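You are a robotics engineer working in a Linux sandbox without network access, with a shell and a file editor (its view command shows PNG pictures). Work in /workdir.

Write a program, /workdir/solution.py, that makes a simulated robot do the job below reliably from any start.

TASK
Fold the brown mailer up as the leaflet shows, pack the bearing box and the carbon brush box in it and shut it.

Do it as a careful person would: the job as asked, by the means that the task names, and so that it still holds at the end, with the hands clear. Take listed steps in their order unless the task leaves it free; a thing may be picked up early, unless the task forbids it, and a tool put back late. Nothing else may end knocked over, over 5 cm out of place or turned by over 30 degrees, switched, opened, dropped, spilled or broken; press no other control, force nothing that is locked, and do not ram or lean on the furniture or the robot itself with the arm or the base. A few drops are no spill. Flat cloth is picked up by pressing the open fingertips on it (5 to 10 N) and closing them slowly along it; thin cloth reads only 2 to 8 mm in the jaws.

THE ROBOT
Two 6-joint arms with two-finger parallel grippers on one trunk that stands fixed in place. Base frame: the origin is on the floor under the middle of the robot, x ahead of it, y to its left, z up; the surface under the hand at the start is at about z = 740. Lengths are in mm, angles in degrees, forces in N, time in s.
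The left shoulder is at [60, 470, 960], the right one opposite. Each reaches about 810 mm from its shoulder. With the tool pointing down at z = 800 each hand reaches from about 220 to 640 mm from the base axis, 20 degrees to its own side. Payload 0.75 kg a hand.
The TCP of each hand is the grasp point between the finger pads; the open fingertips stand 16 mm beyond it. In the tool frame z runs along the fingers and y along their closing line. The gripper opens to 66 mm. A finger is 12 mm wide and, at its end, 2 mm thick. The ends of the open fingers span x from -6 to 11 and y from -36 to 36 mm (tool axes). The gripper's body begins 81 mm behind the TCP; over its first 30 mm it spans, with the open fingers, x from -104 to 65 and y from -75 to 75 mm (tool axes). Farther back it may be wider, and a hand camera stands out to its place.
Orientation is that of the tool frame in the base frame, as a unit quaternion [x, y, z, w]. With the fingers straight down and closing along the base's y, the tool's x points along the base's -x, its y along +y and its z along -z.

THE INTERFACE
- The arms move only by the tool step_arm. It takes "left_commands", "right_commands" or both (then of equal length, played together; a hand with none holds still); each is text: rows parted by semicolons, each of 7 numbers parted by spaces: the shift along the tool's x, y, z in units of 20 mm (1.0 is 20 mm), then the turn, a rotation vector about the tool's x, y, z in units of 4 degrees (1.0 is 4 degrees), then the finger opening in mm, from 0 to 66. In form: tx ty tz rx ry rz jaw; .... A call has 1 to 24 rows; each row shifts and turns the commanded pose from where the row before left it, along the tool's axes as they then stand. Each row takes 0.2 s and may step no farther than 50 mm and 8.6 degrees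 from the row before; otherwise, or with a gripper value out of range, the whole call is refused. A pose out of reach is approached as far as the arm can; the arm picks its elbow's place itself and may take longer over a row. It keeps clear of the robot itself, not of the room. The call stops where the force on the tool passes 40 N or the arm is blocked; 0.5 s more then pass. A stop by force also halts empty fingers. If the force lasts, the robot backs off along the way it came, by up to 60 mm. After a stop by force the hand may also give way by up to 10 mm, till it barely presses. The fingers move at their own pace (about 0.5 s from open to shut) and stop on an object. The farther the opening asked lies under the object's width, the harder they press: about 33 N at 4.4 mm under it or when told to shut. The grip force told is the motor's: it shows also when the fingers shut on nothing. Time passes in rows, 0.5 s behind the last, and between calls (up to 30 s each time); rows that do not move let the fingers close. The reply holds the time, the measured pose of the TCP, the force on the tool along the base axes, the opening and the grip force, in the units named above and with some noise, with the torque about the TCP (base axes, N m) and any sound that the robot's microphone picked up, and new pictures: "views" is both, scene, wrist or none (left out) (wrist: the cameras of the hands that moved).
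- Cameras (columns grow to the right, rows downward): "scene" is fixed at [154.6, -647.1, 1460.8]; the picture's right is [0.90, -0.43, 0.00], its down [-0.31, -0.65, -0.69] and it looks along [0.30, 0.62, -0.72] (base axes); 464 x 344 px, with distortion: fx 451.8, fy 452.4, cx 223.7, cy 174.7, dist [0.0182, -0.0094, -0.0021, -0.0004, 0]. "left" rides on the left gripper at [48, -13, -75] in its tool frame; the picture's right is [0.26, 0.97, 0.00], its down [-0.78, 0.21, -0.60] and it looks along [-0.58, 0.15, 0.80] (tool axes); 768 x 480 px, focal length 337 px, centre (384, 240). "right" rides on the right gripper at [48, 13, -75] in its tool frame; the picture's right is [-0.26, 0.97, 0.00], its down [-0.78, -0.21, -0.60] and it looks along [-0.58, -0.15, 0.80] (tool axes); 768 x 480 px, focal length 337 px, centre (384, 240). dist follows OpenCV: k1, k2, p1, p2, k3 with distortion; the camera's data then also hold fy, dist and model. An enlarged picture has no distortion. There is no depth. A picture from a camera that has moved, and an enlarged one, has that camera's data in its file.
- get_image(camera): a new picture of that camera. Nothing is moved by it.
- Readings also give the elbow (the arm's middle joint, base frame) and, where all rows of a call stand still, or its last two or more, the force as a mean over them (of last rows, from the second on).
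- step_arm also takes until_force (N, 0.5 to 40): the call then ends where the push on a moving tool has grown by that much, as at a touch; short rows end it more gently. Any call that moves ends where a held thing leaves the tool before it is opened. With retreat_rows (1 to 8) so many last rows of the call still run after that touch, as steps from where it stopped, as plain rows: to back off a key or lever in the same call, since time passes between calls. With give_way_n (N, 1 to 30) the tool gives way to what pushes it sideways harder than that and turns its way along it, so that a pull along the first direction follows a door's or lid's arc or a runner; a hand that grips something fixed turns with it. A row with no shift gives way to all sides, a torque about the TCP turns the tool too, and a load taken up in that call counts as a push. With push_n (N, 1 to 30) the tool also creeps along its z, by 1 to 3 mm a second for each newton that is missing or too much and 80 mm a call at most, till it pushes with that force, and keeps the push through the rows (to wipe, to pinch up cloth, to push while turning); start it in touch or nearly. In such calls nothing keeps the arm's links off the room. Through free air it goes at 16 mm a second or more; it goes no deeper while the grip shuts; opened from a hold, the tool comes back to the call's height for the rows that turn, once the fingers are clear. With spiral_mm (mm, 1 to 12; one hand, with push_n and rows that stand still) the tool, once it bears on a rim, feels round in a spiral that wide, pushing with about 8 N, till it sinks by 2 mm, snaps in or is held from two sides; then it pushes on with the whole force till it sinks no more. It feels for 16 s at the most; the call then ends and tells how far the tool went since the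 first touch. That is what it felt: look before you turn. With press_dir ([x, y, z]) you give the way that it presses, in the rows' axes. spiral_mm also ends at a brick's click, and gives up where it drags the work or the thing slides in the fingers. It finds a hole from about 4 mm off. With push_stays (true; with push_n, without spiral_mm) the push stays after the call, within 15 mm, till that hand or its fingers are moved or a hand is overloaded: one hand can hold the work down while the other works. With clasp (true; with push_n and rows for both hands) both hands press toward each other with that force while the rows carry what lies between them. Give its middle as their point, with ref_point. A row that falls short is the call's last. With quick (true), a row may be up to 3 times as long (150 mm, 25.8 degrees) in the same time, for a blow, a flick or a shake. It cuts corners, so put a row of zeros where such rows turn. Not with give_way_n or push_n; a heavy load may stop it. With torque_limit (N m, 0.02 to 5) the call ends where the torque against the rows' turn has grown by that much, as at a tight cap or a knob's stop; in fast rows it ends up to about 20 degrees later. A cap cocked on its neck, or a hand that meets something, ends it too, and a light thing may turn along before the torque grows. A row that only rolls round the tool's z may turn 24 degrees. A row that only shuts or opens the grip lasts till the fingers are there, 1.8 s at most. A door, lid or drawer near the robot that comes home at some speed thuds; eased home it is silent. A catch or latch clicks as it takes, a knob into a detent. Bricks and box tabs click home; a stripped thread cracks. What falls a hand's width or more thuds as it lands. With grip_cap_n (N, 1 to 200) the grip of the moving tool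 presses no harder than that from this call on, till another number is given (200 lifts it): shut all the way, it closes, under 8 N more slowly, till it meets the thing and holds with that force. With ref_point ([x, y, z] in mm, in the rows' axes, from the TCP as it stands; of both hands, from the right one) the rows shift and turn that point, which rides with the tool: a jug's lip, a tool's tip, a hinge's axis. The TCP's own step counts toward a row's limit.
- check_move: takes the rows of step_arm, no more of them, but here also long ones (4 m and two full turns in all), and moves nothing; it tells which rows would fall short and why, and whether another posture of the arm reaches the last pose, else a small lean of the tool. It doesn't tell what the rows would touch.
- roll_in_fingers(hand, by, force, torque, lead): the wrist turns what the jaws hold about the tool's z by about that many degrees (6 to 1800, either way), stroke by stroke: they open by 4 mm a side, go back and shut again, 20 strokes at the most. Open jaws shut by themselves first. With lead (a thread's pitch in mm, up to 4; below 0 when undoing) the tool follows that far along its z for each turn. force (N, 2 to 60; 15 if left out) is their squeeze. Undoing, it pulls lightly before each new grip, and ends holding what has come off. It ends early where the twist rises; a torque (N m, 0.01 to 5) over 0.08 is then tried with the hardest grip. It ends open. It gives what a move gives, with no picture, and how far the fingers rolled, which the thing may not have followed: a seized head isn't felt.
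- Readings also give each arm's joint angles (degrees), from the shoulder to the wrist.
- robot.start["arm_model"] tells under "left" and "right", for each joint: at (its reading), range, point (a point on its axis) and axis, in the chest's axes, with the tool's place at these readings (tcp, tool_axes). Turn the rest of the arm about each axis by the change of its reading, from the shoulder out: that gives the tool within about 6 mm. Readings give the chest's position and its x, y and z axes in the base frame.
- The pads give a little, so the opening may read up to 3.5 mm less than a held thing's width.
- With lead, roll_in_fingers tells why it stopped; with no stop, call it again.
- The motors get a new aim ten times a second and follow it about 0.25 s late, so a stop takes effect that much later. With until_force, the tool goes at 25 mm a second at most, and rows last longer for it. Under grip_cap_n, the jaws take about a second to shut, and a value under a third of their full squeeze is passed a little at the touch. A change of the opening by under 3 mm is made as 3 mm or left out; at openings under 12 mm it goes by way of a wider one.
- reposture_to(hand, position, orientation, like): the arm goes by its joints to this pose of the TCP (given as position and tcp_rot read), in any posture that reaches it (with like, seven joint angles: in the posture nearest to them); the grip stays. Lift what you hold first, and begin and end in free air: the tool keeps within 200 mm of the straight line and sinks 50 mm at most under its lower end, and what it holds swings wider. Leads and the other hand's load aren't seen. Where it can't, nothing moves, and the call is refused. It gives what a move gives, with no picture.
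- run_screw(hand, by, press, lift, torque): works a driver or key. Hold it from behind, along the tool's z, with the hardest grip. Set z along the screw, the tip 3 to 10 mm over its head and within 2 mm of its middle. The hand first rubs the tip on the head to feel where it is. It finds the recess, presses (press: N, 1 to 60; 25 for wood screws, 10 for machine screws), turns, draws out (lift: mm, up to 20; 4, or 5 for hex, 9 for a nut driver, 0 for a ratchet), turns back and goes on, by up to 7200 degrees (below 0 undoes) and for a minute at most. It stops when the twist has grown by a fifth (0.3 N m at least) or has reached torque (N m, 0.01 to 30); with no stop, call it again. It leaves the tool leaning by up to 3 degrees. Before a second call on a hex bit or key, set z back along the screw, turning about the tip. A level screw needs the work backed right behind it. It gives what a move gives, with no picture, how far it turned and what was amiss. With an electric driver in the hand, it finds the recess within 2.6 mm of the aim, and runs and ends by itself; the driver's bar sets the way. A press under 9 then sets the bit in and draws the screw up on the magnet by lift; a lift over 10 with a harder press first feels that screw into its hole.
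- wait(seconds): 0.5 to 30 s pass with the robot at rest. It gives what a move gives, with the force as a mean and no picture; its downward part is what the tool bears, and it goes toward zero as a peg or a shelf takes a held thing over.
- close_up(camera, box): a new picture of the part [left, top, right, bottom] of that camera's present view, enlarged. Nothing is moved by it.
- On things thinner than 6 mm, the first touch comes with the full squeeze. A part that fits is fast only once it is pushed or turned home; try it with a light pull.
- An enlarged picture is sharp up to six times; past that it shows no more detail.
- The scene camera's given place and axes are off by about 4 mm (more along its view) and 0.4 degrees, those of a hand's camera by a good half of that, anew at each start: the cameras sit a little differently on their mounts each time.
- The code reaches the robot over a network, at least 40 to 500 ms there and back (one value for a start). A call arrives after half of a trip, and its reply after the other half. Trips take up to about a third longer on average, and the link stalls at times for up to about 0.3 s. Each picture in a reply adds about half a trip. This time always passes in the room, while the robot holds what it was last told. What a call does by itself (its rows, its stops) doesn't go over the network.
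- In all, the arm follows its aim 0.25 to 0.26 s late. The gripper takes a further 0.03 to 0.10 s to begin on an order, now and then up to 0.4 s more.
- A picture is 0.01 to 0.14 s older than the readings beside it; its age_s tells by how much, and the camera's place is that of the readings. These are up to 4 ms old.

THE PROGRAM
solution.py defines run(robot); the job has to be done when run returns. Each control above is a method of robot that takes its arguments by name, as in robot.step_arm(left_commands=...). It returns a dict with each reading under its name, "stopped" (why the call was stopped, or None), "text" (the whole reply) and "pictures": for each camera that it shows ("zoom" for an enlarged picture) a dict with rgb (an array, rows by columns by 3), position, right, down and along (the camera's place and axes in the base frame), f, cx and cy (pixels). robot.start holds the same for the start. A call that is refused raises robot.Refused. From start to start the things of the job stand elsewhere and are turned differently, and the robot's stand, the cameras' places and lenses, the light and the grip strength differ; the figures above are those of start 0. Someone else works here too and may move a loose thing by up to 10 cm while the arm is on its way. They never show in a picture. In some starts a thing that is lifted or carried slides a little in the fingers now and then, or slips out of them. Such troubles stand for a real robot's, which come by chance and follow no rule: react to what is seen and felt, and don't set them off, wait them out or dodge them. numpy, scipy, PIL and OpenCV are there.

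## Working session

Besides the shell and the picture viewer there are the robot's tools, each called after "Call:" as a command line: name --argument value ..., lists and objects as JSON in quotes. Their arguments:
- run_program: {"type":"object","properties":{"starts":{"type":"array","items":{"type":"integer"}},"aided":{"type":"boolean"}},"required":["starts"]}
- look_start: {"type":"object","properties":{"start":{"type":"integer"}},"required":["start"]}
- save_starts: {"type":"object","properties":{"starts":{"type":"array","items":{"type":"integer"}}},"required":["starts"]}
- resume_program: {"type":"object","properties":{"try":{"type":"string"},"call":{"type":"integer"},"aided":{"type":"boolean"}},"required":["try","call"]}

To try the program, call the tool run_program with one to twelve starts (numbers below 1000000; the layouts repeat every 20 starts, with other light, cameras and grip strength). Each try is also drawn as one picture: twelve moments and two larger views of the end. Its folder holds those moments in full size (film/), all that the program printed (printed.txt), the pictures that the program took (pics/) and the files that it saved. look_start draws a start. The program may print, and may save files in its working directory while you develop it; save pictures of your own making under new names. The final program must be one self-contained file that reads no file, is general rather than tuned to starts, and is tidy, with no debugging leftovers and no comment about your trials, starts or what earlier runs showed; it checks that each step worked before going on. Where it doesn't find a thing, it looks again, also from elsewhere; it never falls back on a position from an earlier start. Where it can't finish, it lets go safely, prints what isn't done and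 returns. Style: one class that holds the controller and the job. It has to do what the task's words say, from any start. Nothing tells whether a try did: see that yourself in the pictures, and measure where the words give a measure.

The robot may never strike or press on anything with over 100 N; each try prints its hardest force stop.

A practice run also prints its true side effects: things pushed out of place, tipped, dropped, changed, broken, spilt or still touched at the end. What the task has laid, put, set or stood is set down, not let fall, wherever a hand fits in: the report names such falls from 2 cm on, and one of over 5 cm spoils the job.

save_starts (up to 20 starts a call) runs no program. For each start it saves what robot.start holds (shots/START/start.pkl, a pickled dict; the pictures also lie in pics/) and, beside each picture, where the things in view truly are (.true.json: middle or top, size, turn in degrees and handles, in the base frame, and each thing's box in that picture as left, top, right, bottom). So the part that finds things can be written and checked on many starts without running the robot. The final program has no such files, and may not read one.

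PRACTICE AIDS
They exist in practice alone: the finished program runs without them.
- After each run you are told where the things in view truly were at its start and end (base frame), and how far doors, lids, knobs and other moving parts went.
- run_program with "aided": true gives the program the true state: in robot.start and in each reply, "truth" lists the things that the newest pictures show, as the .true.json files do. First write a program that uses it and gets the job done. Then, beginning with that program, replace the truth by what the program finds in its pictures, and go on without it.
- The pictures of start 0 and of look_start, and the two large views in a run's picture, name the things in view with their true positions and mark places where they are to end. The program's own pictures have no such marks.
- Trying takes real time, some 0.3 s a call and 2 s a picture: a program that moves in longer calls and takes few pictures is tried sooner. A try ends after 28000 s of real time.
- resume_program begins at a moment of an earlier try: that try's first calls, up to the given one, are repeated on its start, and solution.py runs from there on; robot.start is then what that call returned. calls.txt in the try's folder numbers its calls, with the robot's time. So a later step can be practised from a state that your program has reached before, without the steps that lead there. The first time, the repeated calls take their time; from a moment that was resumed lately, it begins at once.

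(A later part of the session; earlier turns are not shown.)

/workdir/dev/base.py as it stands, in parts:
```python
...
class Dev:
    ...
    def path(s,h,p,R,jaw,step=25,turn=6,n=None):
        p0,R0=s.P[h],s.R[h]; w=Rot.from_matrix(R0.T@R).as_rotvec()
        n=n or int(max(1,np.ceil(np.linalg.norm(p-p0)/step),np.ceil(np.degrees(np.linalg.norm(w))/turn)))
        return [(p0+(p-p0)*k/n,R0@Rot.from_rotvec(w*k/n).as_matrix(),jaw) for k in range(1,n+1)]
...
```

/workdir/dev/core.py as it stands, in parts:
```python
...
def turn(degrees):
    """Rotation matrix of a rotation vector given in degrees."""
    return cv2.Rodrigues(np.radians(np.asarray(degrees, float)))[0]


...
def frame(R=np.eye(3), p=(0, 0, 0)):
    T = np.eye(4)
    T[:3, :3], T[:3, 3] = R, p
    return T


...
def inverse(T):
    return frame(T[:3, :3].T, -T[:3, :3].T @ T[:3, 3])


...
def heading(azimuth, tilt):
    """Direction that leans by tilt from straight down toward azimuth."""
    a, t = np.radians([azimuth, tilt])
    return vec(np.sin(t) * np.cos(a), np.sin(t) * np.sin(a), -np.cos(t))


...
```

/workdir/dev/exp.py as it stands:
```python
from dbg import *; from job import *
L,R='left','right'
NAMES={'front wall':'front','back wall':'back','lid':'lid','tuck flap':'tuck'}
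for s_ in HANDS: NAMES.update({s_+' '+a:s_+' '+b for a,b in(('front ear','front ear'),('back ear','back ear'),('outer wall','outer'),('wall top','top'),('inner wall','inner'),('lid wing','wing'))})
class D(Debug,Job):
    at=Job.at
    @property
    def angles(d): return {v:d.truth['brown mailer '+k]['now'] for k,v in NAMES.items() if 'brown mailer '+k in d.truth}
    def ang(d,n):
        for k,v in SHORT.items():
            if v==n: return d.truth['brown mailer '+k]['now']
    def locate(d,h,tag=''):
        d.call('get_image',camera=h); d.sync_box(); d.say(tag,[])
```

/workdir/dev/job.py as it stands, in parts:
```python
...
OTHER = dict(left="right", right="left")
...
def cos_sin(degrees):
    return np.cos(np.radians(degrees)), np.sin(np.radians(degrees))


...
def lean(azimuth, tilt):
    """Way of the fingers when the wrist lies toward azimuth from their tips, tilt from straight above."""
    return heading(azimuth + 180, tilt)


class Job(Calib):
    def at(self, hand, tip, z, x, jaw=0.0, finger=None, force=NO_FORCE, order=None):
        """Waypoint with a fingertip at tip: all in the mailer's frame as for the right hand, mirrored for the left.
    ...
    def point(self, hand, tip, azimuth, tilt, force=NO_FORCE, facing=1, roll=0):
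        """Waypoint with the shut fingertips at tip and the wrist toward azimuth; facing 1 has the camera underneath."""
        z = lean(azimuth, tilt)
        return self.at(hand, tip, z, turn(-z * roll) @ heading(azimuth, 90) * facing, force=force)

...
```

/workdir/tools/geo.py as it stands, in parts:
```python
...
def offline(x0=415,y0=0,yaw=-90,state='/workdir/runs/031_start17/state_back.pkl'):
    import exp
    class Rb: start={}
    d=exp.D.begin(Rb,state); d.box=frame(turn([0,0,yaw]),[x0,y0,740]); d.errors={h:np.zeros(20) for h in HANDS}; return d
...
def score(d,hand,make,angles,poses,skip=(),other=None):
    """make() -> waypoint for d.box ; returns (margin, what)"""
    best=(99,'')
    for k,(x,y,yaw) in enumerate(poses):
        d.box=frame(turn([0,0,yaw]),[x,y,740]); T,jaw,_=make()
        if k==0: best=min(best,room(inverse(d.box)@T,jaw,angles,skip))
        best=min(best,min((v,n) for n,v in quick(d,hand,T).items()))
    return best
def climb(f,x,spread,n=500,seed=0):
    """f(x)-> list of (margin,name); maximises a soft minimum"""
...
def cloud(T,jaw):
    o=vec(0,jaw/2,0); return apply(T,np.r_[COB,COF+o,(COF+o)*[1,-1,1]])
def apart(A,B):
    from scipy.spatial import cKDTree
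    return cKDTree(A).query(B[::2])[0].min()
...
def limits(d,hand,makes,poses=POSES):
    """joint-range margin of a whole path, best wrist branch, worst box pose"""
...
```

Call:
resume_program --try "060_start17" --call 519 --aided true

```text
start 17: the program crashed; ended at 999 s after 71 calls; force stops 0; side effects: mailer left roll is still touched; picture: runs/062_start17/film.png
truly, at the start (base frame, mm): brown mailer middle [345.0, 23.0, 741.0], turned -87.0 degrees; bearing box middle [443.0, 352.0, 749.0], turned 171.0 degrees; brown mailer inside top [349.0, 24.0, 743.0], turned -87.0 degrees; carbon brush box middle [431.0, -275.0, 748.0], turned 22.0 degrees; brown mailer right outer wall middle [352.0, -97.0, 741.0], turned to -0.0 degrees (shut 90.0, open 0.0); brown mailer right wall top middle [354.0, -128.0, 741.0], turned to 0.0 degrees (shut 90.0, open 0.0); brown mailer right inner wall middle [356.0, -159.0, 741.0], turned to 0.0 degrees (shut 90.0, open 0.0); brown mailer right front ear middle [269.0, -96.0, 741.0], turned to -0.0 degrees (shut 90.0, open 0.0); brown mailer right back ear middle [434.0, -86.0, 741.0], turned to 0.0 degrees (shut 90.0, open 0.0); brown mailer front wall middle [262.0, 19.0, 741.0], turned to 0.0 degrees (shut 90.0, open 0.0); brown mailer back wall middle [429.0, 28.0, 741.0], turned to -0.0 degrees (shut 90.0, open 0.0); brown mailer left inner wall middle [335.0, 205.0, 741.0], turned to 0.0 degrees (shut 90.0, open 0.0); brown mailer right lid wing middle [518.0, -69.0, 741.0], turned to 0.0 degrees (shut 90.0, open 0.0); brown mailer left wall top middle [337.0, 175.0, 741.0], turned to 0.0 degrees (shut 90.0, open 0.0); brown mailer left back ear middle [421.0, 143.0, 741.0], turned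 to 0.0 degrees (shut 90.0, open 0.0); brown mailer left outer wall middle [338.0, 144.0, 741.0], turned to -0.0 degrees (shut 90.0, open 0.0)
truly, at the end (base frame, mm): brown mailer middle [376.0, -7.0, 745.0], turned -53.0 degrees; bearing box middle [357.0, 22.0, 754.0], turned -56.0 degrees; brown mailer inside top [379.0, -4.0, 747.0], turned -53.0 degrees; carbon brush box middle [400.0, -31.0, 757.0], turned 36.0 degrees; brown mailer left wall top middle [320.0, 67.0, 797.0], turned to 87.1 degrees (shut 90.0, open 0.0); brown mailer left inner wall middle [323.0, 63.0, 770.0], turned to 92.2 degrees (shut 90.0, open 0.0); brown mailer left lid wing middle [346.0, 104.0, 851.0], turned to 12.7 degrees (shut 90.0, open 0.0); brown mailer lid middle [411.0, 26.0, 855.0], turned to 8.1 degrees (shut 90.0, open 0.0); brown mailer back wall middle [420.0, 28.0, 773.0], turned to 90.7 degrees (shut 90.0, open 0.0); brown mailer front wall middle [330.0, -40.0, 773.0], turned to 89.3 degrees (shut 90.0, open 0.0); brown mailer tuck flap middle [385.0, 10.0, 918.0], turned to 57.6 degrees (shut 90.0, open 0.0); brown mailer right lid wing middle [444.0, -52.0, 856.0], turned to 88.1 degrees (shut 90.0, open 0.0); brown mailer right wall top middle [428.0, -77.0, 804.0], turned to 93.0 degrees (shut 90.0, open 0.0); brown mailer right inner wall middle [427.0, -75.0, 777.0], turned to 86.2 degrees (shut 90.0, open 0.0); brown mailer right outer wall middle [431.0, -80.0, 777.0], turned to 89.5 degrees (shut 90.0, open 0.0); black plug middle [310.0, -368.0, 770.0], turned -90.0 degrees
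truly, parts that move: brown mailer right outer wall turns from 90 (shut) to 0 (open) degrees: -0 at the start, -0 to 89.5 on the way, 89.5 at the end; brown mailer right wall top turns from 90 (shut) to 0 (open) degrees: 0 at the start, 0 to 93.5 on the way, 93 at the end; brown mailer right inner wall turns from 90 (shut) to 0 (open) degrees: 0 at the start, 0 to 86.2 on the way, 86.2 at the end; brown mailer right front ear turns from 90 (shut) to 0 (open) degrees: -0 at the start, -0 to -0 on the way, -0 at the end; brown mailer right back ear turns from 90 (shut) to 0 (open) degrees: 0 at the start, 0 to 0 on the way, 0 at the end; brown mailer front wall turns from 90 (shut) to 0 (open) degrees: 0 at the start, 0 to 89.8 on the way, 89.3 at the end; brown mailer back wall turns from 90 (shut) to 0 (open) degrees: -0 at the start, -0 to 91.4 on the way, 90.7 at the end; brown mailer left inner wall turns from 90 (shut) to 0 (open) degrees: 0 at the start, 0 to 92.2 on the way, 92.2 at the end
[([368.0, 36.0, 752.0], -86.0), ([375.0, -26.0, 751.0], 4.0)]
go left 2 3 [28. 26. 28.]
532 80 L1 T76 box[368, 9, 741]-86  r:(57,29,174) F(1,-1,4) w9/6
534 115 rw-17 T114 box[368, 9, 741]-86  r:(57,33,157) F(2,-5,4) w9/5
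go right 2 8 [28. 28. 28.]
545 90 B91 rw85 rt93 box[367, 9, 741]-87  r:(88,26,104) F(6,-3,2) w44/0
547 105 L-1 rw104 box[367, 9, 741]-87  r:(78,25,105) F(5,-4,1) w42/0
549 120 B89 L-2 rw121 box[367, 9, 741]-87  r:(68,29,105) F(3,-5,2) w32/0
551 150 rw150 T52 box[367, 9, 741]-87  r:(60,42,105) F(5,-3,1) w17/1
554 0 L-0 rw88 box[367, 9, 741]-87  r:(57,17,105) F(-2,5,-3) w64/0
558   box[371, 11, 741]-89 
MARK wingright call 560
570 90 B87 lw20 L20 rw121 box[359, -5, 751]-74 tilt10  l:(-88,26,104) F(-6,-1,2) w44/0
572 105 lw15 box[359, -6, 751]-73 tilt10  l:(-76,28,107) F(-2,0,1) w41/0
574 120  box[359, -6, 751]-73 tilt10  l:(-69,31,106) F(-2,-2,1) w32/0
576 150 T58 box[359, -6, 751]-72 tilt10  l:(-56,40,108) F(-3,-3,1) w16/0
579 0 B91 L22 box[376, -7, 741]-53  l:(-58,20,108) F(1,5,-2) w64/0
583  L9 rw88 box[376, -7, 741]-53 
MARK wingleft call 585
Traceback (most recent call last):
  File "solution.py", line 13, in run
    d.hold(L,90,0,0,45,18,roll=-90,z=59); d.shut(R); d.let_go(L); d.locate(R); d.park(L); d.park(R); d.mark('shut')
                                          ~~~~~~^^^
  File "/workdir/dev/job.py", line 455, in shut
    self.travel(hand, above + [pose(*key) for key in keys])
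    ~~~~~~~~~~~^^^^^^^^^^^^^^^^^^^^^^^^^^^^^^^^^^^^^^^^^^^^
  File "/workdir/dev/job.py", line 116, in travel
    self.go(hand, self.posture(hand, waypoints))
                  ~~~~~~~~~~~~^^^^^^^^^^^^^^^^^
  File "/workdir/dev/job.py", line 61, in posture
    raise Failed(f"the {hand} hand can't reach its work")
core.Failed: the right hand can't reach its work
```

```bash
cd /workdir && cat > /tmp/g3.py <<'E'
import sys; sys.path.insert(0,'/workdir/tools')
from geo import *
d=offline(372,6,-88)
PS=[(365,-15,-83),(382,20,-93),(365,20,-83),(382,-15,-93)]
base={'back':89,'front':90}
for h in HANDS: base.update({h+' outer':90,h+' top':90,h+' inner':90,h+' front ear':90,h+' back ear':90})
def wingpose(hand,angle, reach, height, azimuth, tilt, clear=1):
    c, n = cos_sin(angle); s=1
    tip = vec(82, s * 56.5, height) + reach * vec(c, -s * n, 0) + 2 * vec(n, s * c, 0)
    return d.at(hand, tip, lean(azimuth, tilt), heading(azimuth, 90), np.clip(58 + clear - s * tip[1], 0, 66), -s * EY)
for hand in HANDS:
    o=OTHER[hand]; d.box=frame(turn([0,0,-88]),[372,6,740]); B=inverse(d.box)
    W=np.concatenate([cloud(B@T,j) for T,j,_ in [wingpose(o,150,30,106,0,70,-2),wingpose(o,100,34,105,0,70,8)]])
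    def f(v):
        x,y,az,tilt,roll=v; out=[]
        mk=lambda dd=0,up=0: d.point(hand,vec(x,y,22)-lean(az,tilt)*dd+EZ*up,az,tilt,roll=roll)
        for ang in (dict(base,lid=8,tuck=60,**{hand+' wing':92}),dict(base,lid=0,tuck=118,**{hand+' wing':10})):
            out.append(score(d,hand,mk,ang,PS))
        for dd,up in((35,25),(70,50)): out.append(score(d,hand,lambda:mk(dd,up),dict(base,lid=4,tuck=60,**{hand+' wing':92}),PS[:2]))
        out.append(limits(d,hand,[mk,lambda:mk(70,50)],PS))
        d.box=frame(turn([0,0,-88]),[372,6,740]); out.append((apart(W,cloud(B@mk()[0],0))-5,'hands'))
        lo,hi,ylo=((20,48,-30) if hand=='right' else (8,45,-17))
        out.append((min(x-lo,hi-x,y-ylo,35-tilt)*3+25,'range'))
        return out
    for x0 in([25,-15,-60,20,90],[25,-15,-60,20,-90],[25,-15,-60,20,200],[25,-15,-60,20,0]):
        print(hand,climb(f,x0,[5,5,15,5,15],250))
E
time python /tmp/g3.py
```

```text
left ([28, -19, -73, 15, 78], [(5, 'front'), (3, 'tuck'), (2, 'tuck'), (33, 'tuck'), (68, 'limit'), (41, 'hands'), (19, 'range')])
left ([36, -17, -85, 16, -94], [(6, 'front'), (3, 'tuck'), (2, 'tuck'), (36, 'tuck'), (17, 'limit'), (72, 'hands'), (26, 'range')])
left ([29, -20, -58, 20, 197], [(1, 'front'), (1, 'front'), (7, 'tuck'), (34, 'tuck'), (14, 'limit'), (76, 'hands'), (16, 'range')])
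left ([45, -11, -90, 25, 0], [(1, 'tuck'), (6, 'tuck'), (23, 'tuck'), (40, 'reach'), (67, 'limit'), (60, 'hands'), (26, 'range')])
right ([28, -19, -73, 15, 78], [(5, 'front'), (3, 'tuck'), (2, 'tuck'), (31, 'reach'), (68, 'limit'), (41, 'hands'), (48, 'range')])
right ([28, -17, -85, 16, -94], [(6, 'front'), (3, 'tuck'), (2, 'tuck'), (31, 'reach'), (16, 'limit'), (67, 'hands'), (49, 'range')])
right ([36, -12, -72, 19, 164], [(6, 'rw'), (6, 'stand'), (5, 'tuck'), (38, 'sing'), (61, 'limit'), (63, 'hands'), (60, 'range')])
right ([44, -11, -90, 25, 0], [(1, 'tuck'), (6, 'tuck'), (23, 'tuck'), (38, 'reach'), (69, 'limit'), (68, 'hands'), (37, 'range')])
real	0m21.771s
user	0m21.690s
sys	0m0.187s
```

```bash
cd /workdir && sed -i 's/PS=\[.*/PS=[(378,-15,-83),(392,20,-93),(378,20,-83),(392,-15,-93)]/; s/372,6,740/385,6,740/g; s/y-ylo,35-tilt)/y-ylo,18-y,48-tilt)/; s/for x0 in(.*/for x0 in([28,5,-80,35,180],[28,5,-60,35,160],[28,5,-80,35,90],[28,5,-80,35,-90],[28,5,-80,35,0]):/' /tmp/g3.py && python /tmp/g3.py
```

```text
left ([17, 11, -73, 31, 170], [(6, 'stand'), (6, 'tuck'), (9, 'tuck'), (30, 'sing'), (75, 'limit'), (60, 'hands'), (47, 'range')])
left ([33, -5, -88, 22, 179], [(8, 'front'), (6, 'tuck'), (6, 'tuck'), (33, 'reach'), (67, 'limit'), (61, 'hands'), (60, 'range')])
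left ([43, 3, -86, 33, 88], [(6, 'front'), (5, 'tuck'), (8, 'tuck'), (37, 'sing'), (72, 'limit'), (53, 'hands'), (31, 'range')])
left ([30, 4, -80, 34, -96], [(5, 'front'), (5, 'tuck'), (7, 'tuck'), (32, 'sing'), (40, 'limit'), (78, 'hands'), (67, 'range')])
left ([35, 0, -79, 32, -5], [(3, 'tuck'), (6, 'front'), (26, 'tuck'), (33, 'sing'), (77, 'limit'), (64, 'hands'), (55, 'range')])
right ([33, 2, -92, 27, 183], [(7, 'front'), (7, 'front'), (9, 'tuck'), (29, 'reach'), (67, 'limit'), (52, 'hands'), (63, 'range')])
right ([20, 8, -60, 33, 159], [(6, 'front'), (6, 'tuck'), (9, 'tuck'), (17, 'sing'), (67, 'limit'), (67, 'hands'), (24, 'range')])
right ([43, 3, -86, 33, 88], [(6, 'front'), (5, 'tuck'), (8, 'tuck'), (35, 'sing'), (75, 'limit'), (53, 'hands'), (40, 'range')])
right ([30, 4, -80, 34, -96], [(5, 'front'), (5, 'tuck'), (7, 'tuck'), (29, 'sing'), (39, 'limit'), (78, 'hands'), (56, 'range')])
right ([29, 0, -79, 32, -5], [(3, 'tuck'), (6, 'front'), (25, 'tuck'), (31, 'sing'), (79, 'limit'), (66, 'hands'), (52, 'range')])
```

```bash
cd /workdir && ls dev tools && cat solution.py
```

```text
dev:
__pycache__
base.py
calib.py
core.py
dbg.py
exp.py
flat.py
job.py
model.py

tools:
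a1.py
a2.py
cal1.py
cal2.py
cal3.py
dry.py
env.py
force.py
geo.py
grip.py
kp.py
lag.py
lag2.py
log.py
mont.py
rect.py
v.py
import sys; sys.path.insert(0,'/workdir/dev')
from exp import *
def item(d,n,extra=0):
    t=d.truth[n]; return d.W@frame(turn([0,0,t['yaw']+extra]),[*t['centre'][:2],740])
def run(robot):
    d=D.begin(robot,'/workdir/runs/060_start17/state_packed.pkl')
    d.watch=lambda h,k: d.near(h,k,wide=380)
    print([(d.truth[n]['centre'],d.truth[n]['yaw']) for n in('bearing box','carbon brush box')])
    d.watch=lambda h,k: d.peek(str(k if np.isscalar(k) else k[0]),[h],centre=(0,30,90)) if np.isscalar(k) or k[0]>70 else 0
    d.hold(L,28,-14,-25,22,20,roll=200,z=22); d.tuck(R); d.wing(R); d.let_go(L); d.locate(L); d.park(L); d.park(R); d.mark('wingright')
    d.hold(R,34,-20,-25,22,20,roll=200,z=21); d.wing(L); d.let_go(R); d.locate(R); d.park(L); d.park(R); d.mark('wingleft')
    d.watch=lambda h,k: d.peek(str(k[:4]),[h],centre=(0,0,70))
    d.hold(L,90,0,0,45,18,roll=-90,z=59); d.shut(R); d.let_go(L); d.locate(R); d.park(L); d.park(R); d.mark('shut')
```

```bash
cd /workdir && cat dev/core.py dev/model.py
```

```text
import re

import cv2
import numpy as np
from scipy import ndimage

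HANDS = ("left", "right")
SIDE = {"left": -1, "right": 1}
JOINTS = [0, 1, 3, 4, 5, 6]
TABLE = 740.0
EX, EY, EZ = np.eye(3)
DOWN = np.diag([-1.0, 1.0, -1.0])


def vec(*values):
    return np.array(values, float)


def unit(v):
    v = np.asarray(v, float)
    return v / np.linalg.norm(v)


def turn(degrees):
    """Rotation matrix of a rotation vector given in degrees."""
    return cv2.Rodrigues(np.radians(np.asarray(degrees, float)))[0]


def turn_of(R):
    """Rotation vector, in degrees, of a rotation matrix."""
    w = vec(R[2, 1] - R[1, 2], R[0, 2] - R[2, 0], R[1, 0] - R[0, 1]) / 2
    if np.trace(R) > 2.9:
        s = np.linalg.norm(w)
        return np.degrees(w * (np.arcsin(s) / s if s > 1e-9 else 1))
    return np.degrees(cv2.Rodrigues(np.ascontiguousarray(R))[0].ravel())


def frame(R=np.eye(3), p=(0, 0, 0)):
    T = np.eye(4)
    T[:3, :3], T[:3, 3] = R, p
    return T


def nudge(x):
    """Frame of a shift x[:3] in mm and a turn x[3:6] in degrees."""
    return frame(turn(x[3:6]), x[:3])


def offset_of(T):
    return np.r_[T[:3, 3], turn_of(T[:3, :3])]


def inverse(T):
    return frame(T[:3, :3].T, -T[:3, :3].T @ T[:3, 3])


def apply(T, points):
    return np.asarray(points, float) @ T[:3, :3].T + T[:3, 3]


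def about(axis, point, degrees):
    R = turn(np.asarray(axis, float) * degrees)
    return frame(R, point - R @ point)


def square(M):
    u, _, v = np.linalg.svd(np.asarray(M, float))
    return u @ v


def from_quaternion(q):
    q = unit(q) * (1 if q[3] >= 0 else -1)
    s = np.linalg.norm(q[:3])
    return turn(q[:3] / max(s, 1e-12) * np.degrees(2 * np.arctan2(s, q[3])))


def to_quaternion(R):
    w = np.radians(turn_of(R))
    a = np.linalg.norm(w)
    return [*(w / max(a, 1e-12) * np.sin(a / 2)), np.cos(a / 2)]


def heading(azimuth, tilt):
    """Direction that leans by tilt from straight down toward azimuth."""
    a, t = np.radians([azimuth, tilt])
    return vec(np.sin(t) * np.cos(a), np.sin(t) * np.sin(a), -np.cos(t))


def aim(z, x=None, y=None):
    """Tool axes with the fingers along z, and x or y as near as can be to the one given."""
    z = unit(z)
    y = unit(np.cross(z, x)) if x is not None else np.cross(z, unit(np.cross(y, z)))
    return np.stack([np.cross(y, z), y, z], 1)


def blend(A, B, f):
    return frame(A[:3, :3] @ turn(f * turn_of(A[:3, :3].T @ B[:3, :3])), A[:3, 3] + f * (B[:3, 3] - A[:3, 3]))


def jacobian(f, x, h=0.01):
    r = f(x)
    return r, np.stack([(f(x + h * e) - r) / h for e in np.eye(len(x))], 1)


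def camera_frame(picture):
    return frame(square(np.array([picture["right"], picture["down"], picture["along"]]).T), picture["position"])


def project(picture, C, points):
    d = (np.asarray(points, float) - C[:3, 3]) @ C[:3, :3]
    z = np.maximum(d[..., 2], 1.0)
    x, y = d[..., 0] / z, d[..., 1] / z
    if picture.get("dist") is not None and len(picture["dist"]) == 5:
        k1, k2, p1, p2, k3 = picture["dist"]
        r = np.minimum(x * x + y * y, 2.0)
        s = 1 + r * (k1 + r * (k2 + r * k3))
        x, y = x * s + 2 * p1 * x * y + p2 * (r + 2 * x * x), y * s + p1 * (r + 2 * y * y) + 2 * p2 * x * y
    return np.stack([picture["cx"] + picture["f"] * x, picture["cy"] + picture.get("fy", picture["f"]) * y], -1)


def sample(image, uv):
    return ndimage.map_coordinates(image, [uv[..., 1], uv[..., 0]], order=1, mode="nearest")


# Spread of an arm's errors: joint zeros, foot, camera mount, upper arm and forearm length.
ARM_SPREAD = np.r_[1.5, 1.0, 1.0, 3, 3, 3, 4, 4, 4, 0.5, 0.5, 0.5, 3, 3, 3, 0.25, 0.25, 0.25, 1.5, 1.5]
# How far each joint sags (degrees) and how far its friction holds it back: unloaded, and for each N m of weight.
SAG = np.array([[0, 0.135, 0, 0, 0, -0.1], [0, 0.136, 0.074, 0.54, 0.26, 3.7]])
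FRICTION = np.array([[0.19, 0.546, 0.46, 0.2, 0.23, 0.23], [0, 0.066, 0, 0, 0.08, 0]])
# Stiffness of the joints, N m a degree.
STIFFNESS = np.radians([130.0, 265.0, 250.0, 60.0, 115.0, 30.0])
TIP = vec(5, 0, 16)
NO_FORCE = np.zeros(3)


class Failed(Exception):
    pass


class Slipped(Failed):
    pass


class Core:
    def __init__(self, robot):
        self.robot = robot
        self.reply = dict(robot.start)
        self.model = {}
        for hand in HANDS:
            m = robot.start["arm_model"][hand]
            chest = vec(0, 0, round(robot.start["chest position"][2]))
            self.model[hand] = dict(
                zero=np.array(m["at"])[JOINTS], range=np.array(m["range"])[JOINTS],
                points=np.array(m["point"])[JOINTS] + chest, axes=np.array([unit(m["axis"][j]) for j in JOINTS]),
                tool=frame(square(np.array(m["tool_axes"]).T), m["tcp"] + chest))
        self.mount = {h: inverse(self.reading(h)) @ camera_frame(robot.start["pictures"][h]) for h in HANDS}
        for h in HANDS:
            s = SIDE[h]
            self.mount[h] = frame(aim([-0.5777, -0.1548 * s, 0.8014], x=[-0.2588 * s, 0.9659, 0]), [47.6, 12.8 * s, -74.5])
        self.errors = {h: np.zeros(20) for h in HANDS}
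        self.bias = {h: np.zeros(6) for h in HANDS}
        self.command = {h: self.reading(h) for h in HANDS}
        self.goal = {h: self.joints(h) for h in HANDS}
        self.way = {h: np.zeros(6) for h in HANDS}
        self.sprung = dict(self.goal)
        self.force = {h: NO_FORCE for h in HANDS}
        self.jaw = {h: 66.0 for h in HANDS}

    # ---------------------------------------------------------------- arms

    def reading(self, hand):
        return frame(from_quaternion(self.reply[hand + "_tcp_rot"]), self.reply[hand + "_position"])

    def chain(self, hand, q, errors=None):
        """Tool frame and Jacobian (mm and degrees a degree): as the motors reckon, or with the arm's errors."""
        m = self.model[hand]
        T = np.eye(4)
        if errors is not None:
            q = q + errors[:6]
            middle = frame(p=(350, 0, 800))
            T = middle @ nudge(errors[6:12]) @ inverse(middle)
        axes, points = np.zeros((6, 3)), np.zeros((6, 3))
        for j in range(6):
            if errors is not None and j in (2, 4):
                link = unit(m["points"][j] - m["points"][j // 2])
                T = T @ frame(p=link * errors[17 + j // 2])
            axes[j], points[j] = T[:3, :3] @ m["axes"][j], apply(T, m["points"][j])
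            T = T @ about(m["axes"][j], m["points"][j], q[j] - m["zero"][j])
        T = T @ m["tool"]
        return T, np.vstack([np.radians(np.cross(axes, T[:3, 3] - points)).T, axes.T])

    def loads(self, hand, q, force):
        """Torques on the joints (N m): of the arm's weight, and those that push the fingertips with that force."""
        m = self.model[hand]
        T, axes, points = np.eye(4), np.zeros((6, 3)), np.zeros((6, 3))
        for j in range(6):
            axes[j], points[j] = T[:3, :3] @ m["axes"][j], apply(T, m["points"][j])
            T = T @ about(m["axes"][j], m["points"][j], q[j] - m["zero"][j])
        T = T @ m["tool"]

        def torque(at, load):
            return (axes * np.cross(at - points, load)).sum(1) / 1000

        masses = (1.0, 1, points[1:3].mean(0)), (0.94, 2, points[2:5:2].mean(0)), (1.125, 5, apply(T, [-10, 0, -110]))
        weight = sum((np.arange(6) <= last) * torque(at, -9.81 * kg * EZ) for kg, last, at in masses)
        return weight, torque(apply(T, TIP), force)

    def order(self, hand, q, force):
        """The command that brings the joints to q against their weight, their friction and a push."""
        weight, push = self.loads(hand, q, force)
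        sprung = q + push / STIFFNESS
        self.way[hand] = np.clip(self.way[hand] + (sprung - self.sprung[hand]) / 0.06, -1, 1)
        self.goal[hand], self.sprung[hand], self.force[hand] = q, sprung, force
        friction = self.way[hand] * (FRICTION[0] + FRICTION[1] * np.abs(weight - push))
        return self.chain(hand, sprung + friction - SAG[0] - SAG[1] * weight - self.bias[hand])[0]

    def solve(self, hand, T, q, errors=None):
        """Joint readings near q that bring the tool to T, or None."""
        q, weight = q.copy(), vec(1, 1, 1, 3, 3, 3)
        for _ in range(50):
            now, J = self.chain(hand, q, errors)
            miss = weight * np.r_[T[:3, 3] - now[:3, 3], turn_of(T[:3, :3] @ now[:3, :3].T)]
            if np.abs(miss).max() < 0.02:
                low, high = self.model[hand]["range"].T
                return q if np.all((q > low + 3) & (q < high - 3)) else None
            J = J * weight[:, None]
            step = np.linalg.solve(J.T @ J + 1e-3 * np.eye(6), J.T @ miss)
            q += step * min(1, 15 / np.abs(step).max())
        return None

    def joints(self, hand):
        """The joint readings, sharpened by the finer reading of the tool's place."""
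        q = np.array(self.reply[hand + "_joint angles"])[JOINTS]
        T, J = self.chain(hand, q)
        J = J[:3]
        return q + J.T @ np.linalg.solve(J @ J.T + 6 * np.eye(3), np.array(self.reply[hand + "_position"]) - T[:3, 3])

    def tool(self, hand):
        """Where the tool truly is."""
        return self.chain(hand, self.joints(hand), self.errors[hand])[0]

    def aimed(self, hand):
        """Where the tool was last meant to go."""
        return self.chain(hand, self.goal[hand], self.errors[hand])[0]

    def eye(self, hand, q=None, errors=None):
        errors = self.errors[hand] if errors is None else errors
        q = self.joints(hand) if q is None else q
        return self.chain(hand, q, errors)[0] @ nudge(errors[12:18]) @ self.mount[hand]

    def call(self, name, **arguments):
        reply = getattr(self.robot, name)(**arguments)
        self.reply.update(reply)
        return reply

    def swing(self, hand, q):
        """Goes by the joints to q; this also tells exactly what the arm is commanded to."""
        T = self.order(hand, q.copy(), NO_FORCE)
        self.call("reposture_to", hand=hand, position=[float(v) for v in T[:3, 3]],
                  orientation=[float(v) for v in to_quaternion(T[:3, :3])], like=[float(v) for v in np.insert(q, 2, 0)])
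        self.command[hand] = T

    def track(self, hand, waypoints, step):
        """Rows of joint readings, jaw and force along straight lines through the (frame, jaw, force) waypoints."""
        q, here, before, rows = self.goal[hand], self.aimed(hand), self.force[hand], []
        for T, jaw, force in waypoints:
            gap = offset_of(inverse(here) @ T)
            n = int(np.ceil(max(np.linalg.norm(gap[:3]) / step, np.linalg.norm(gap[3:]) / min(5.0, step * 0.6),
                                np.linalg.norm(force - before) / 6, 1e-3)))
            for k in range(1, n + 1):
                after = self.solve(hand, blend(here, T, k / n), q, self.errors[hand])
                if after is None or np.abs(after - q).max() > 60:
                    raise Failed(f"the {hand} hand can't reach {np.round(T[:3, 3])}")
                parts = int(np.ceil(np.abs(after - q).max() / 12 + 1e-6))
                push = before + (force - before) * k / n
                rows += [(q + (after - q) * (i + 1) / parts, jaw, push) for i in range(parts)]
                q = after
            here, before = T, force
        return rows

    def play(self, tracks, views="none", carrying=False, **options):
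        """Runs joint tracks, each joint commanded ahead by what its friction holds back."""
        length = max(len(rows) for rows in tracks.values())
        texts, source = {hand: [] for hand in tracks}, []
        for k in range(length):
            steps = {}
            for hand, rows in tracks.items():
                q, self.jaw[hand], force = rows[min(k, len(rows) - 1)]
                steps[hand] = self.order(hand, q, force)
            gaps = [offset_of(inverse(self.command[h]) @ T) for h, T in steps.items()]
            parts = int(np.ceil(max(max(np.linalg.norm(g[:3]) / 48, np.linalg.norm(g[3:]) / 8.2, 0.1) for g in gaps)))
            source += [k] * parts
            for hand, T in steps.items():
                for i in range(parts):
                    after = blend(self.command[hand], T, 1 / (parts - i))
                    gap = offset_of(inverse(self.command[hand]) @ after)
                    texts[hand].append(" ".join(f"{v:.5f}" for v in [*gap[:3] / 20, *gap[3:] / 4, self.jaw[hand]]))
                    self.command[hand] = after
        length = len(texts[hand])
        for k in range(0, length, 24):
            rows = {h + "_commands": ";".join(t[k:k + 24]) for h, t in texts.items()}
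            reply = self.call("step_arm", views=views if k + 24 >= length else "none", **rows, **options)
            if reply["stopped"] or "out of reach" in reply["text"]:
                tracks = {hand: [(self.goal[hand], self.jaw[hand], self.force[hand])] for hand in HANDS} | tracks
                for hand in HANDS:
                    self.command[hand], self.force[hand] = self.reading(hand), NO_FORCE
                    self.goal[hand] = self.sprung[hand] = self.joints(hand)
                kind = Slipped if "left the tool" in str(reply["stopped"]) else Failed
                if kind is Slipped:
                    done = source[k + int(re.search(r"row (\d+)", reply["stopped"])[1]) - 1]
                    rest = {hand: rows[min(done, len(rows) - 1):] for hand, rows in tracks.items()}
                    if not carrying:
                        return self.play(rest, views, **options)
                raise kind("the move was stopped: " + str(reply["stopped"] or "out of reach"))
        return reply

    def move(self, step=25, views="none", hold=0, cap=None, carrying=False, **paths):
        """Moves the named hands through their waypoints."""
        tracks = {hand: self.track(hand, path, step) for hand, path in paths.items()}
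        options = {} if cap is None else dict(grip_cap_n=cap)
        return self.play({hand: rows + rows[-1:] * hold for hand, rows in tracks.items()}, views, carrying, **options)

    def settle(self, hand, within=0.8, tries=3):
        """In free air: learns the joints' bias and corrects until the tool is where it was meant to be."""
        want = self.goal[hand].copy()
        for _ in range(tries):
            q = self.joints(hand)
            tips = [apply(self.chain(hand, v)[0], TIP) for v in (q, want)]
            if np.linalg.norm(tips[0] - tips[1]) < within:
                return
            self.bias[hand] = np.clip(self.bias[hand] + 0.3 * np.clip(q - want, -0.3, 0.3), -0.25, 0.25)
            self.sprung[hand] = q
            self.play({hand: [(want, self.jaw[hand], NO_FORCE)]})
from core import *

BOARD = 3.0
# The right half of the blank, in mm from the middle of its floor: for each panel the one it hangs on, a point of its
# crease, the way it lies from there, and its outline.
HALF_BLANK = {
    "floor": (None, (0, 0), (0, 0), [(93.2, -56.5), (93.2, 56.5)]),
    "front": ("floor", (0, -56.5), (0, -1), [(0, -100.5), (5.4, -102), (9.3, -106), (10.8, -111.4), (90, -111.4), (90, -56.5)]),
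    "back": ("floor", (0, 56.5), (0, 1), [(90, 56.5), (90, 111.7)]),
    "lid": ("back", (0, 111.7), (0, 1), [(82, 111.7), (82, 221.1)]),
    "tuck": ("lid", (0, 221.1), (0, 1), [(77.3, 221.1), (77.3, 247.5), (75.6, 256), (70.8, 263), (63.7, 267.8), (55.3, 269.5)]),
    "wing": ("lid", (82, 0), (1, 0), [(82, 114.3), (89, 115.3), (96, 118.5), (104, 125.5), (113, 137.5), (127.3, 160.5),
                                      (127.3, 198), (82, 214.5)]),
    "front ear": ("front", (90, 0), (1, 0), [(90, -109), (116.5, -107.5), (142, -93.5), (142, -63.5), (138, -59.6), (90, -59.6)]),
    "back ear": ("back", (90, 0), (1, 0), [(90, 59.6), (138, 59.6), (142, 63.5), (142, 93.5), (116.5, 107.5), (90, 109)]),
    "outer": ("floor", (93.2, 0), (1, 0), [(93.2, -57.7), (148.3, -57.7), (148.3, 57.7), (93.2, 57.7)]),
    "top": ("outer", (148.3, 0), (1, 0), [(148.3, -54), (155.1, -53.6), (155.1, 53.6), (148.3, 54)]),
    "inner": ("top", (155.1, 0), (1, 0), [(155.1, -53.6), (207.4, -50.7), (207.4, 50.7), (155.1, 53.6)]),
}


def unfold_blank():
    """All panels by name, each after the one it hangs on: (parent, point of the crease, its axis, outline)."""
    panels = {}
    for name, (parent, point, way, outline) in HALF_BLANK.items():
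        right = np.array([(x, y, BOARD / 2) for x, y in outline])
        left = (right * (-1, 1, 1))[::-1]
        if not way[0]:
            panels[name] = parent, vec(*point, BOARD / 2), np.cross((*way, 0), EZ), np.r_[right, left[:-1] if right[0, 0] == 0 else left]
            continue
        for hand, corners in zip(HANDS, (left, right)):
            s = SIDE[hand]
            panels[f"{hand} {name}"] = (parent if parent in panels else f"{hand} {parent}",
                                        vec(s * point[0], 0, BOARD / 2), -s * EY, corners)
    return panels


PANELS = unfold_blank()


def fold_blank(angles):
    """For each panel, the frame that takes it from the flat blank to where these angles of the creases put it."""
    frames = {}
    for name, (parent, point, axis, _) in PANELS.items():
        frames[name] = frames[parent] @ about(axis, point, angles.get(name, 0.0)) if parent else np.eye(4)
    return frames


def spots(outline, step):
    """Points that cover a panel of the flat blank."""
    low, high = outline.min(0), outline.max(0)
    grid = [(x, y) for x in np.arange(low[0] + step / 2, high[0], step) for y in np.arange(low[1] + step / 2, high[1], step)]
    contour = outline[:, :2].astype(np.float32)
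    inner = [(x, y, BOARD / 2) for x, y in grid if cv2.pointPolygonTest(contour, (float(x), float(y)), False) > 0]
    return np.array(inner + [p for a, b in zip(outline, np.roll(outline, 1, 0)) for p in np.linspace(a, b, int(np.linalg.norm(b - a) / step) + 2)[1:]])


SPOTS = {name: spots(panel[3], 22) for name, panel in PANELS.items()}


def surface(angles):
    return np.concatenate([apply(T, SPOTS[name]) for name, T in fold_blank(angles).items()])
```

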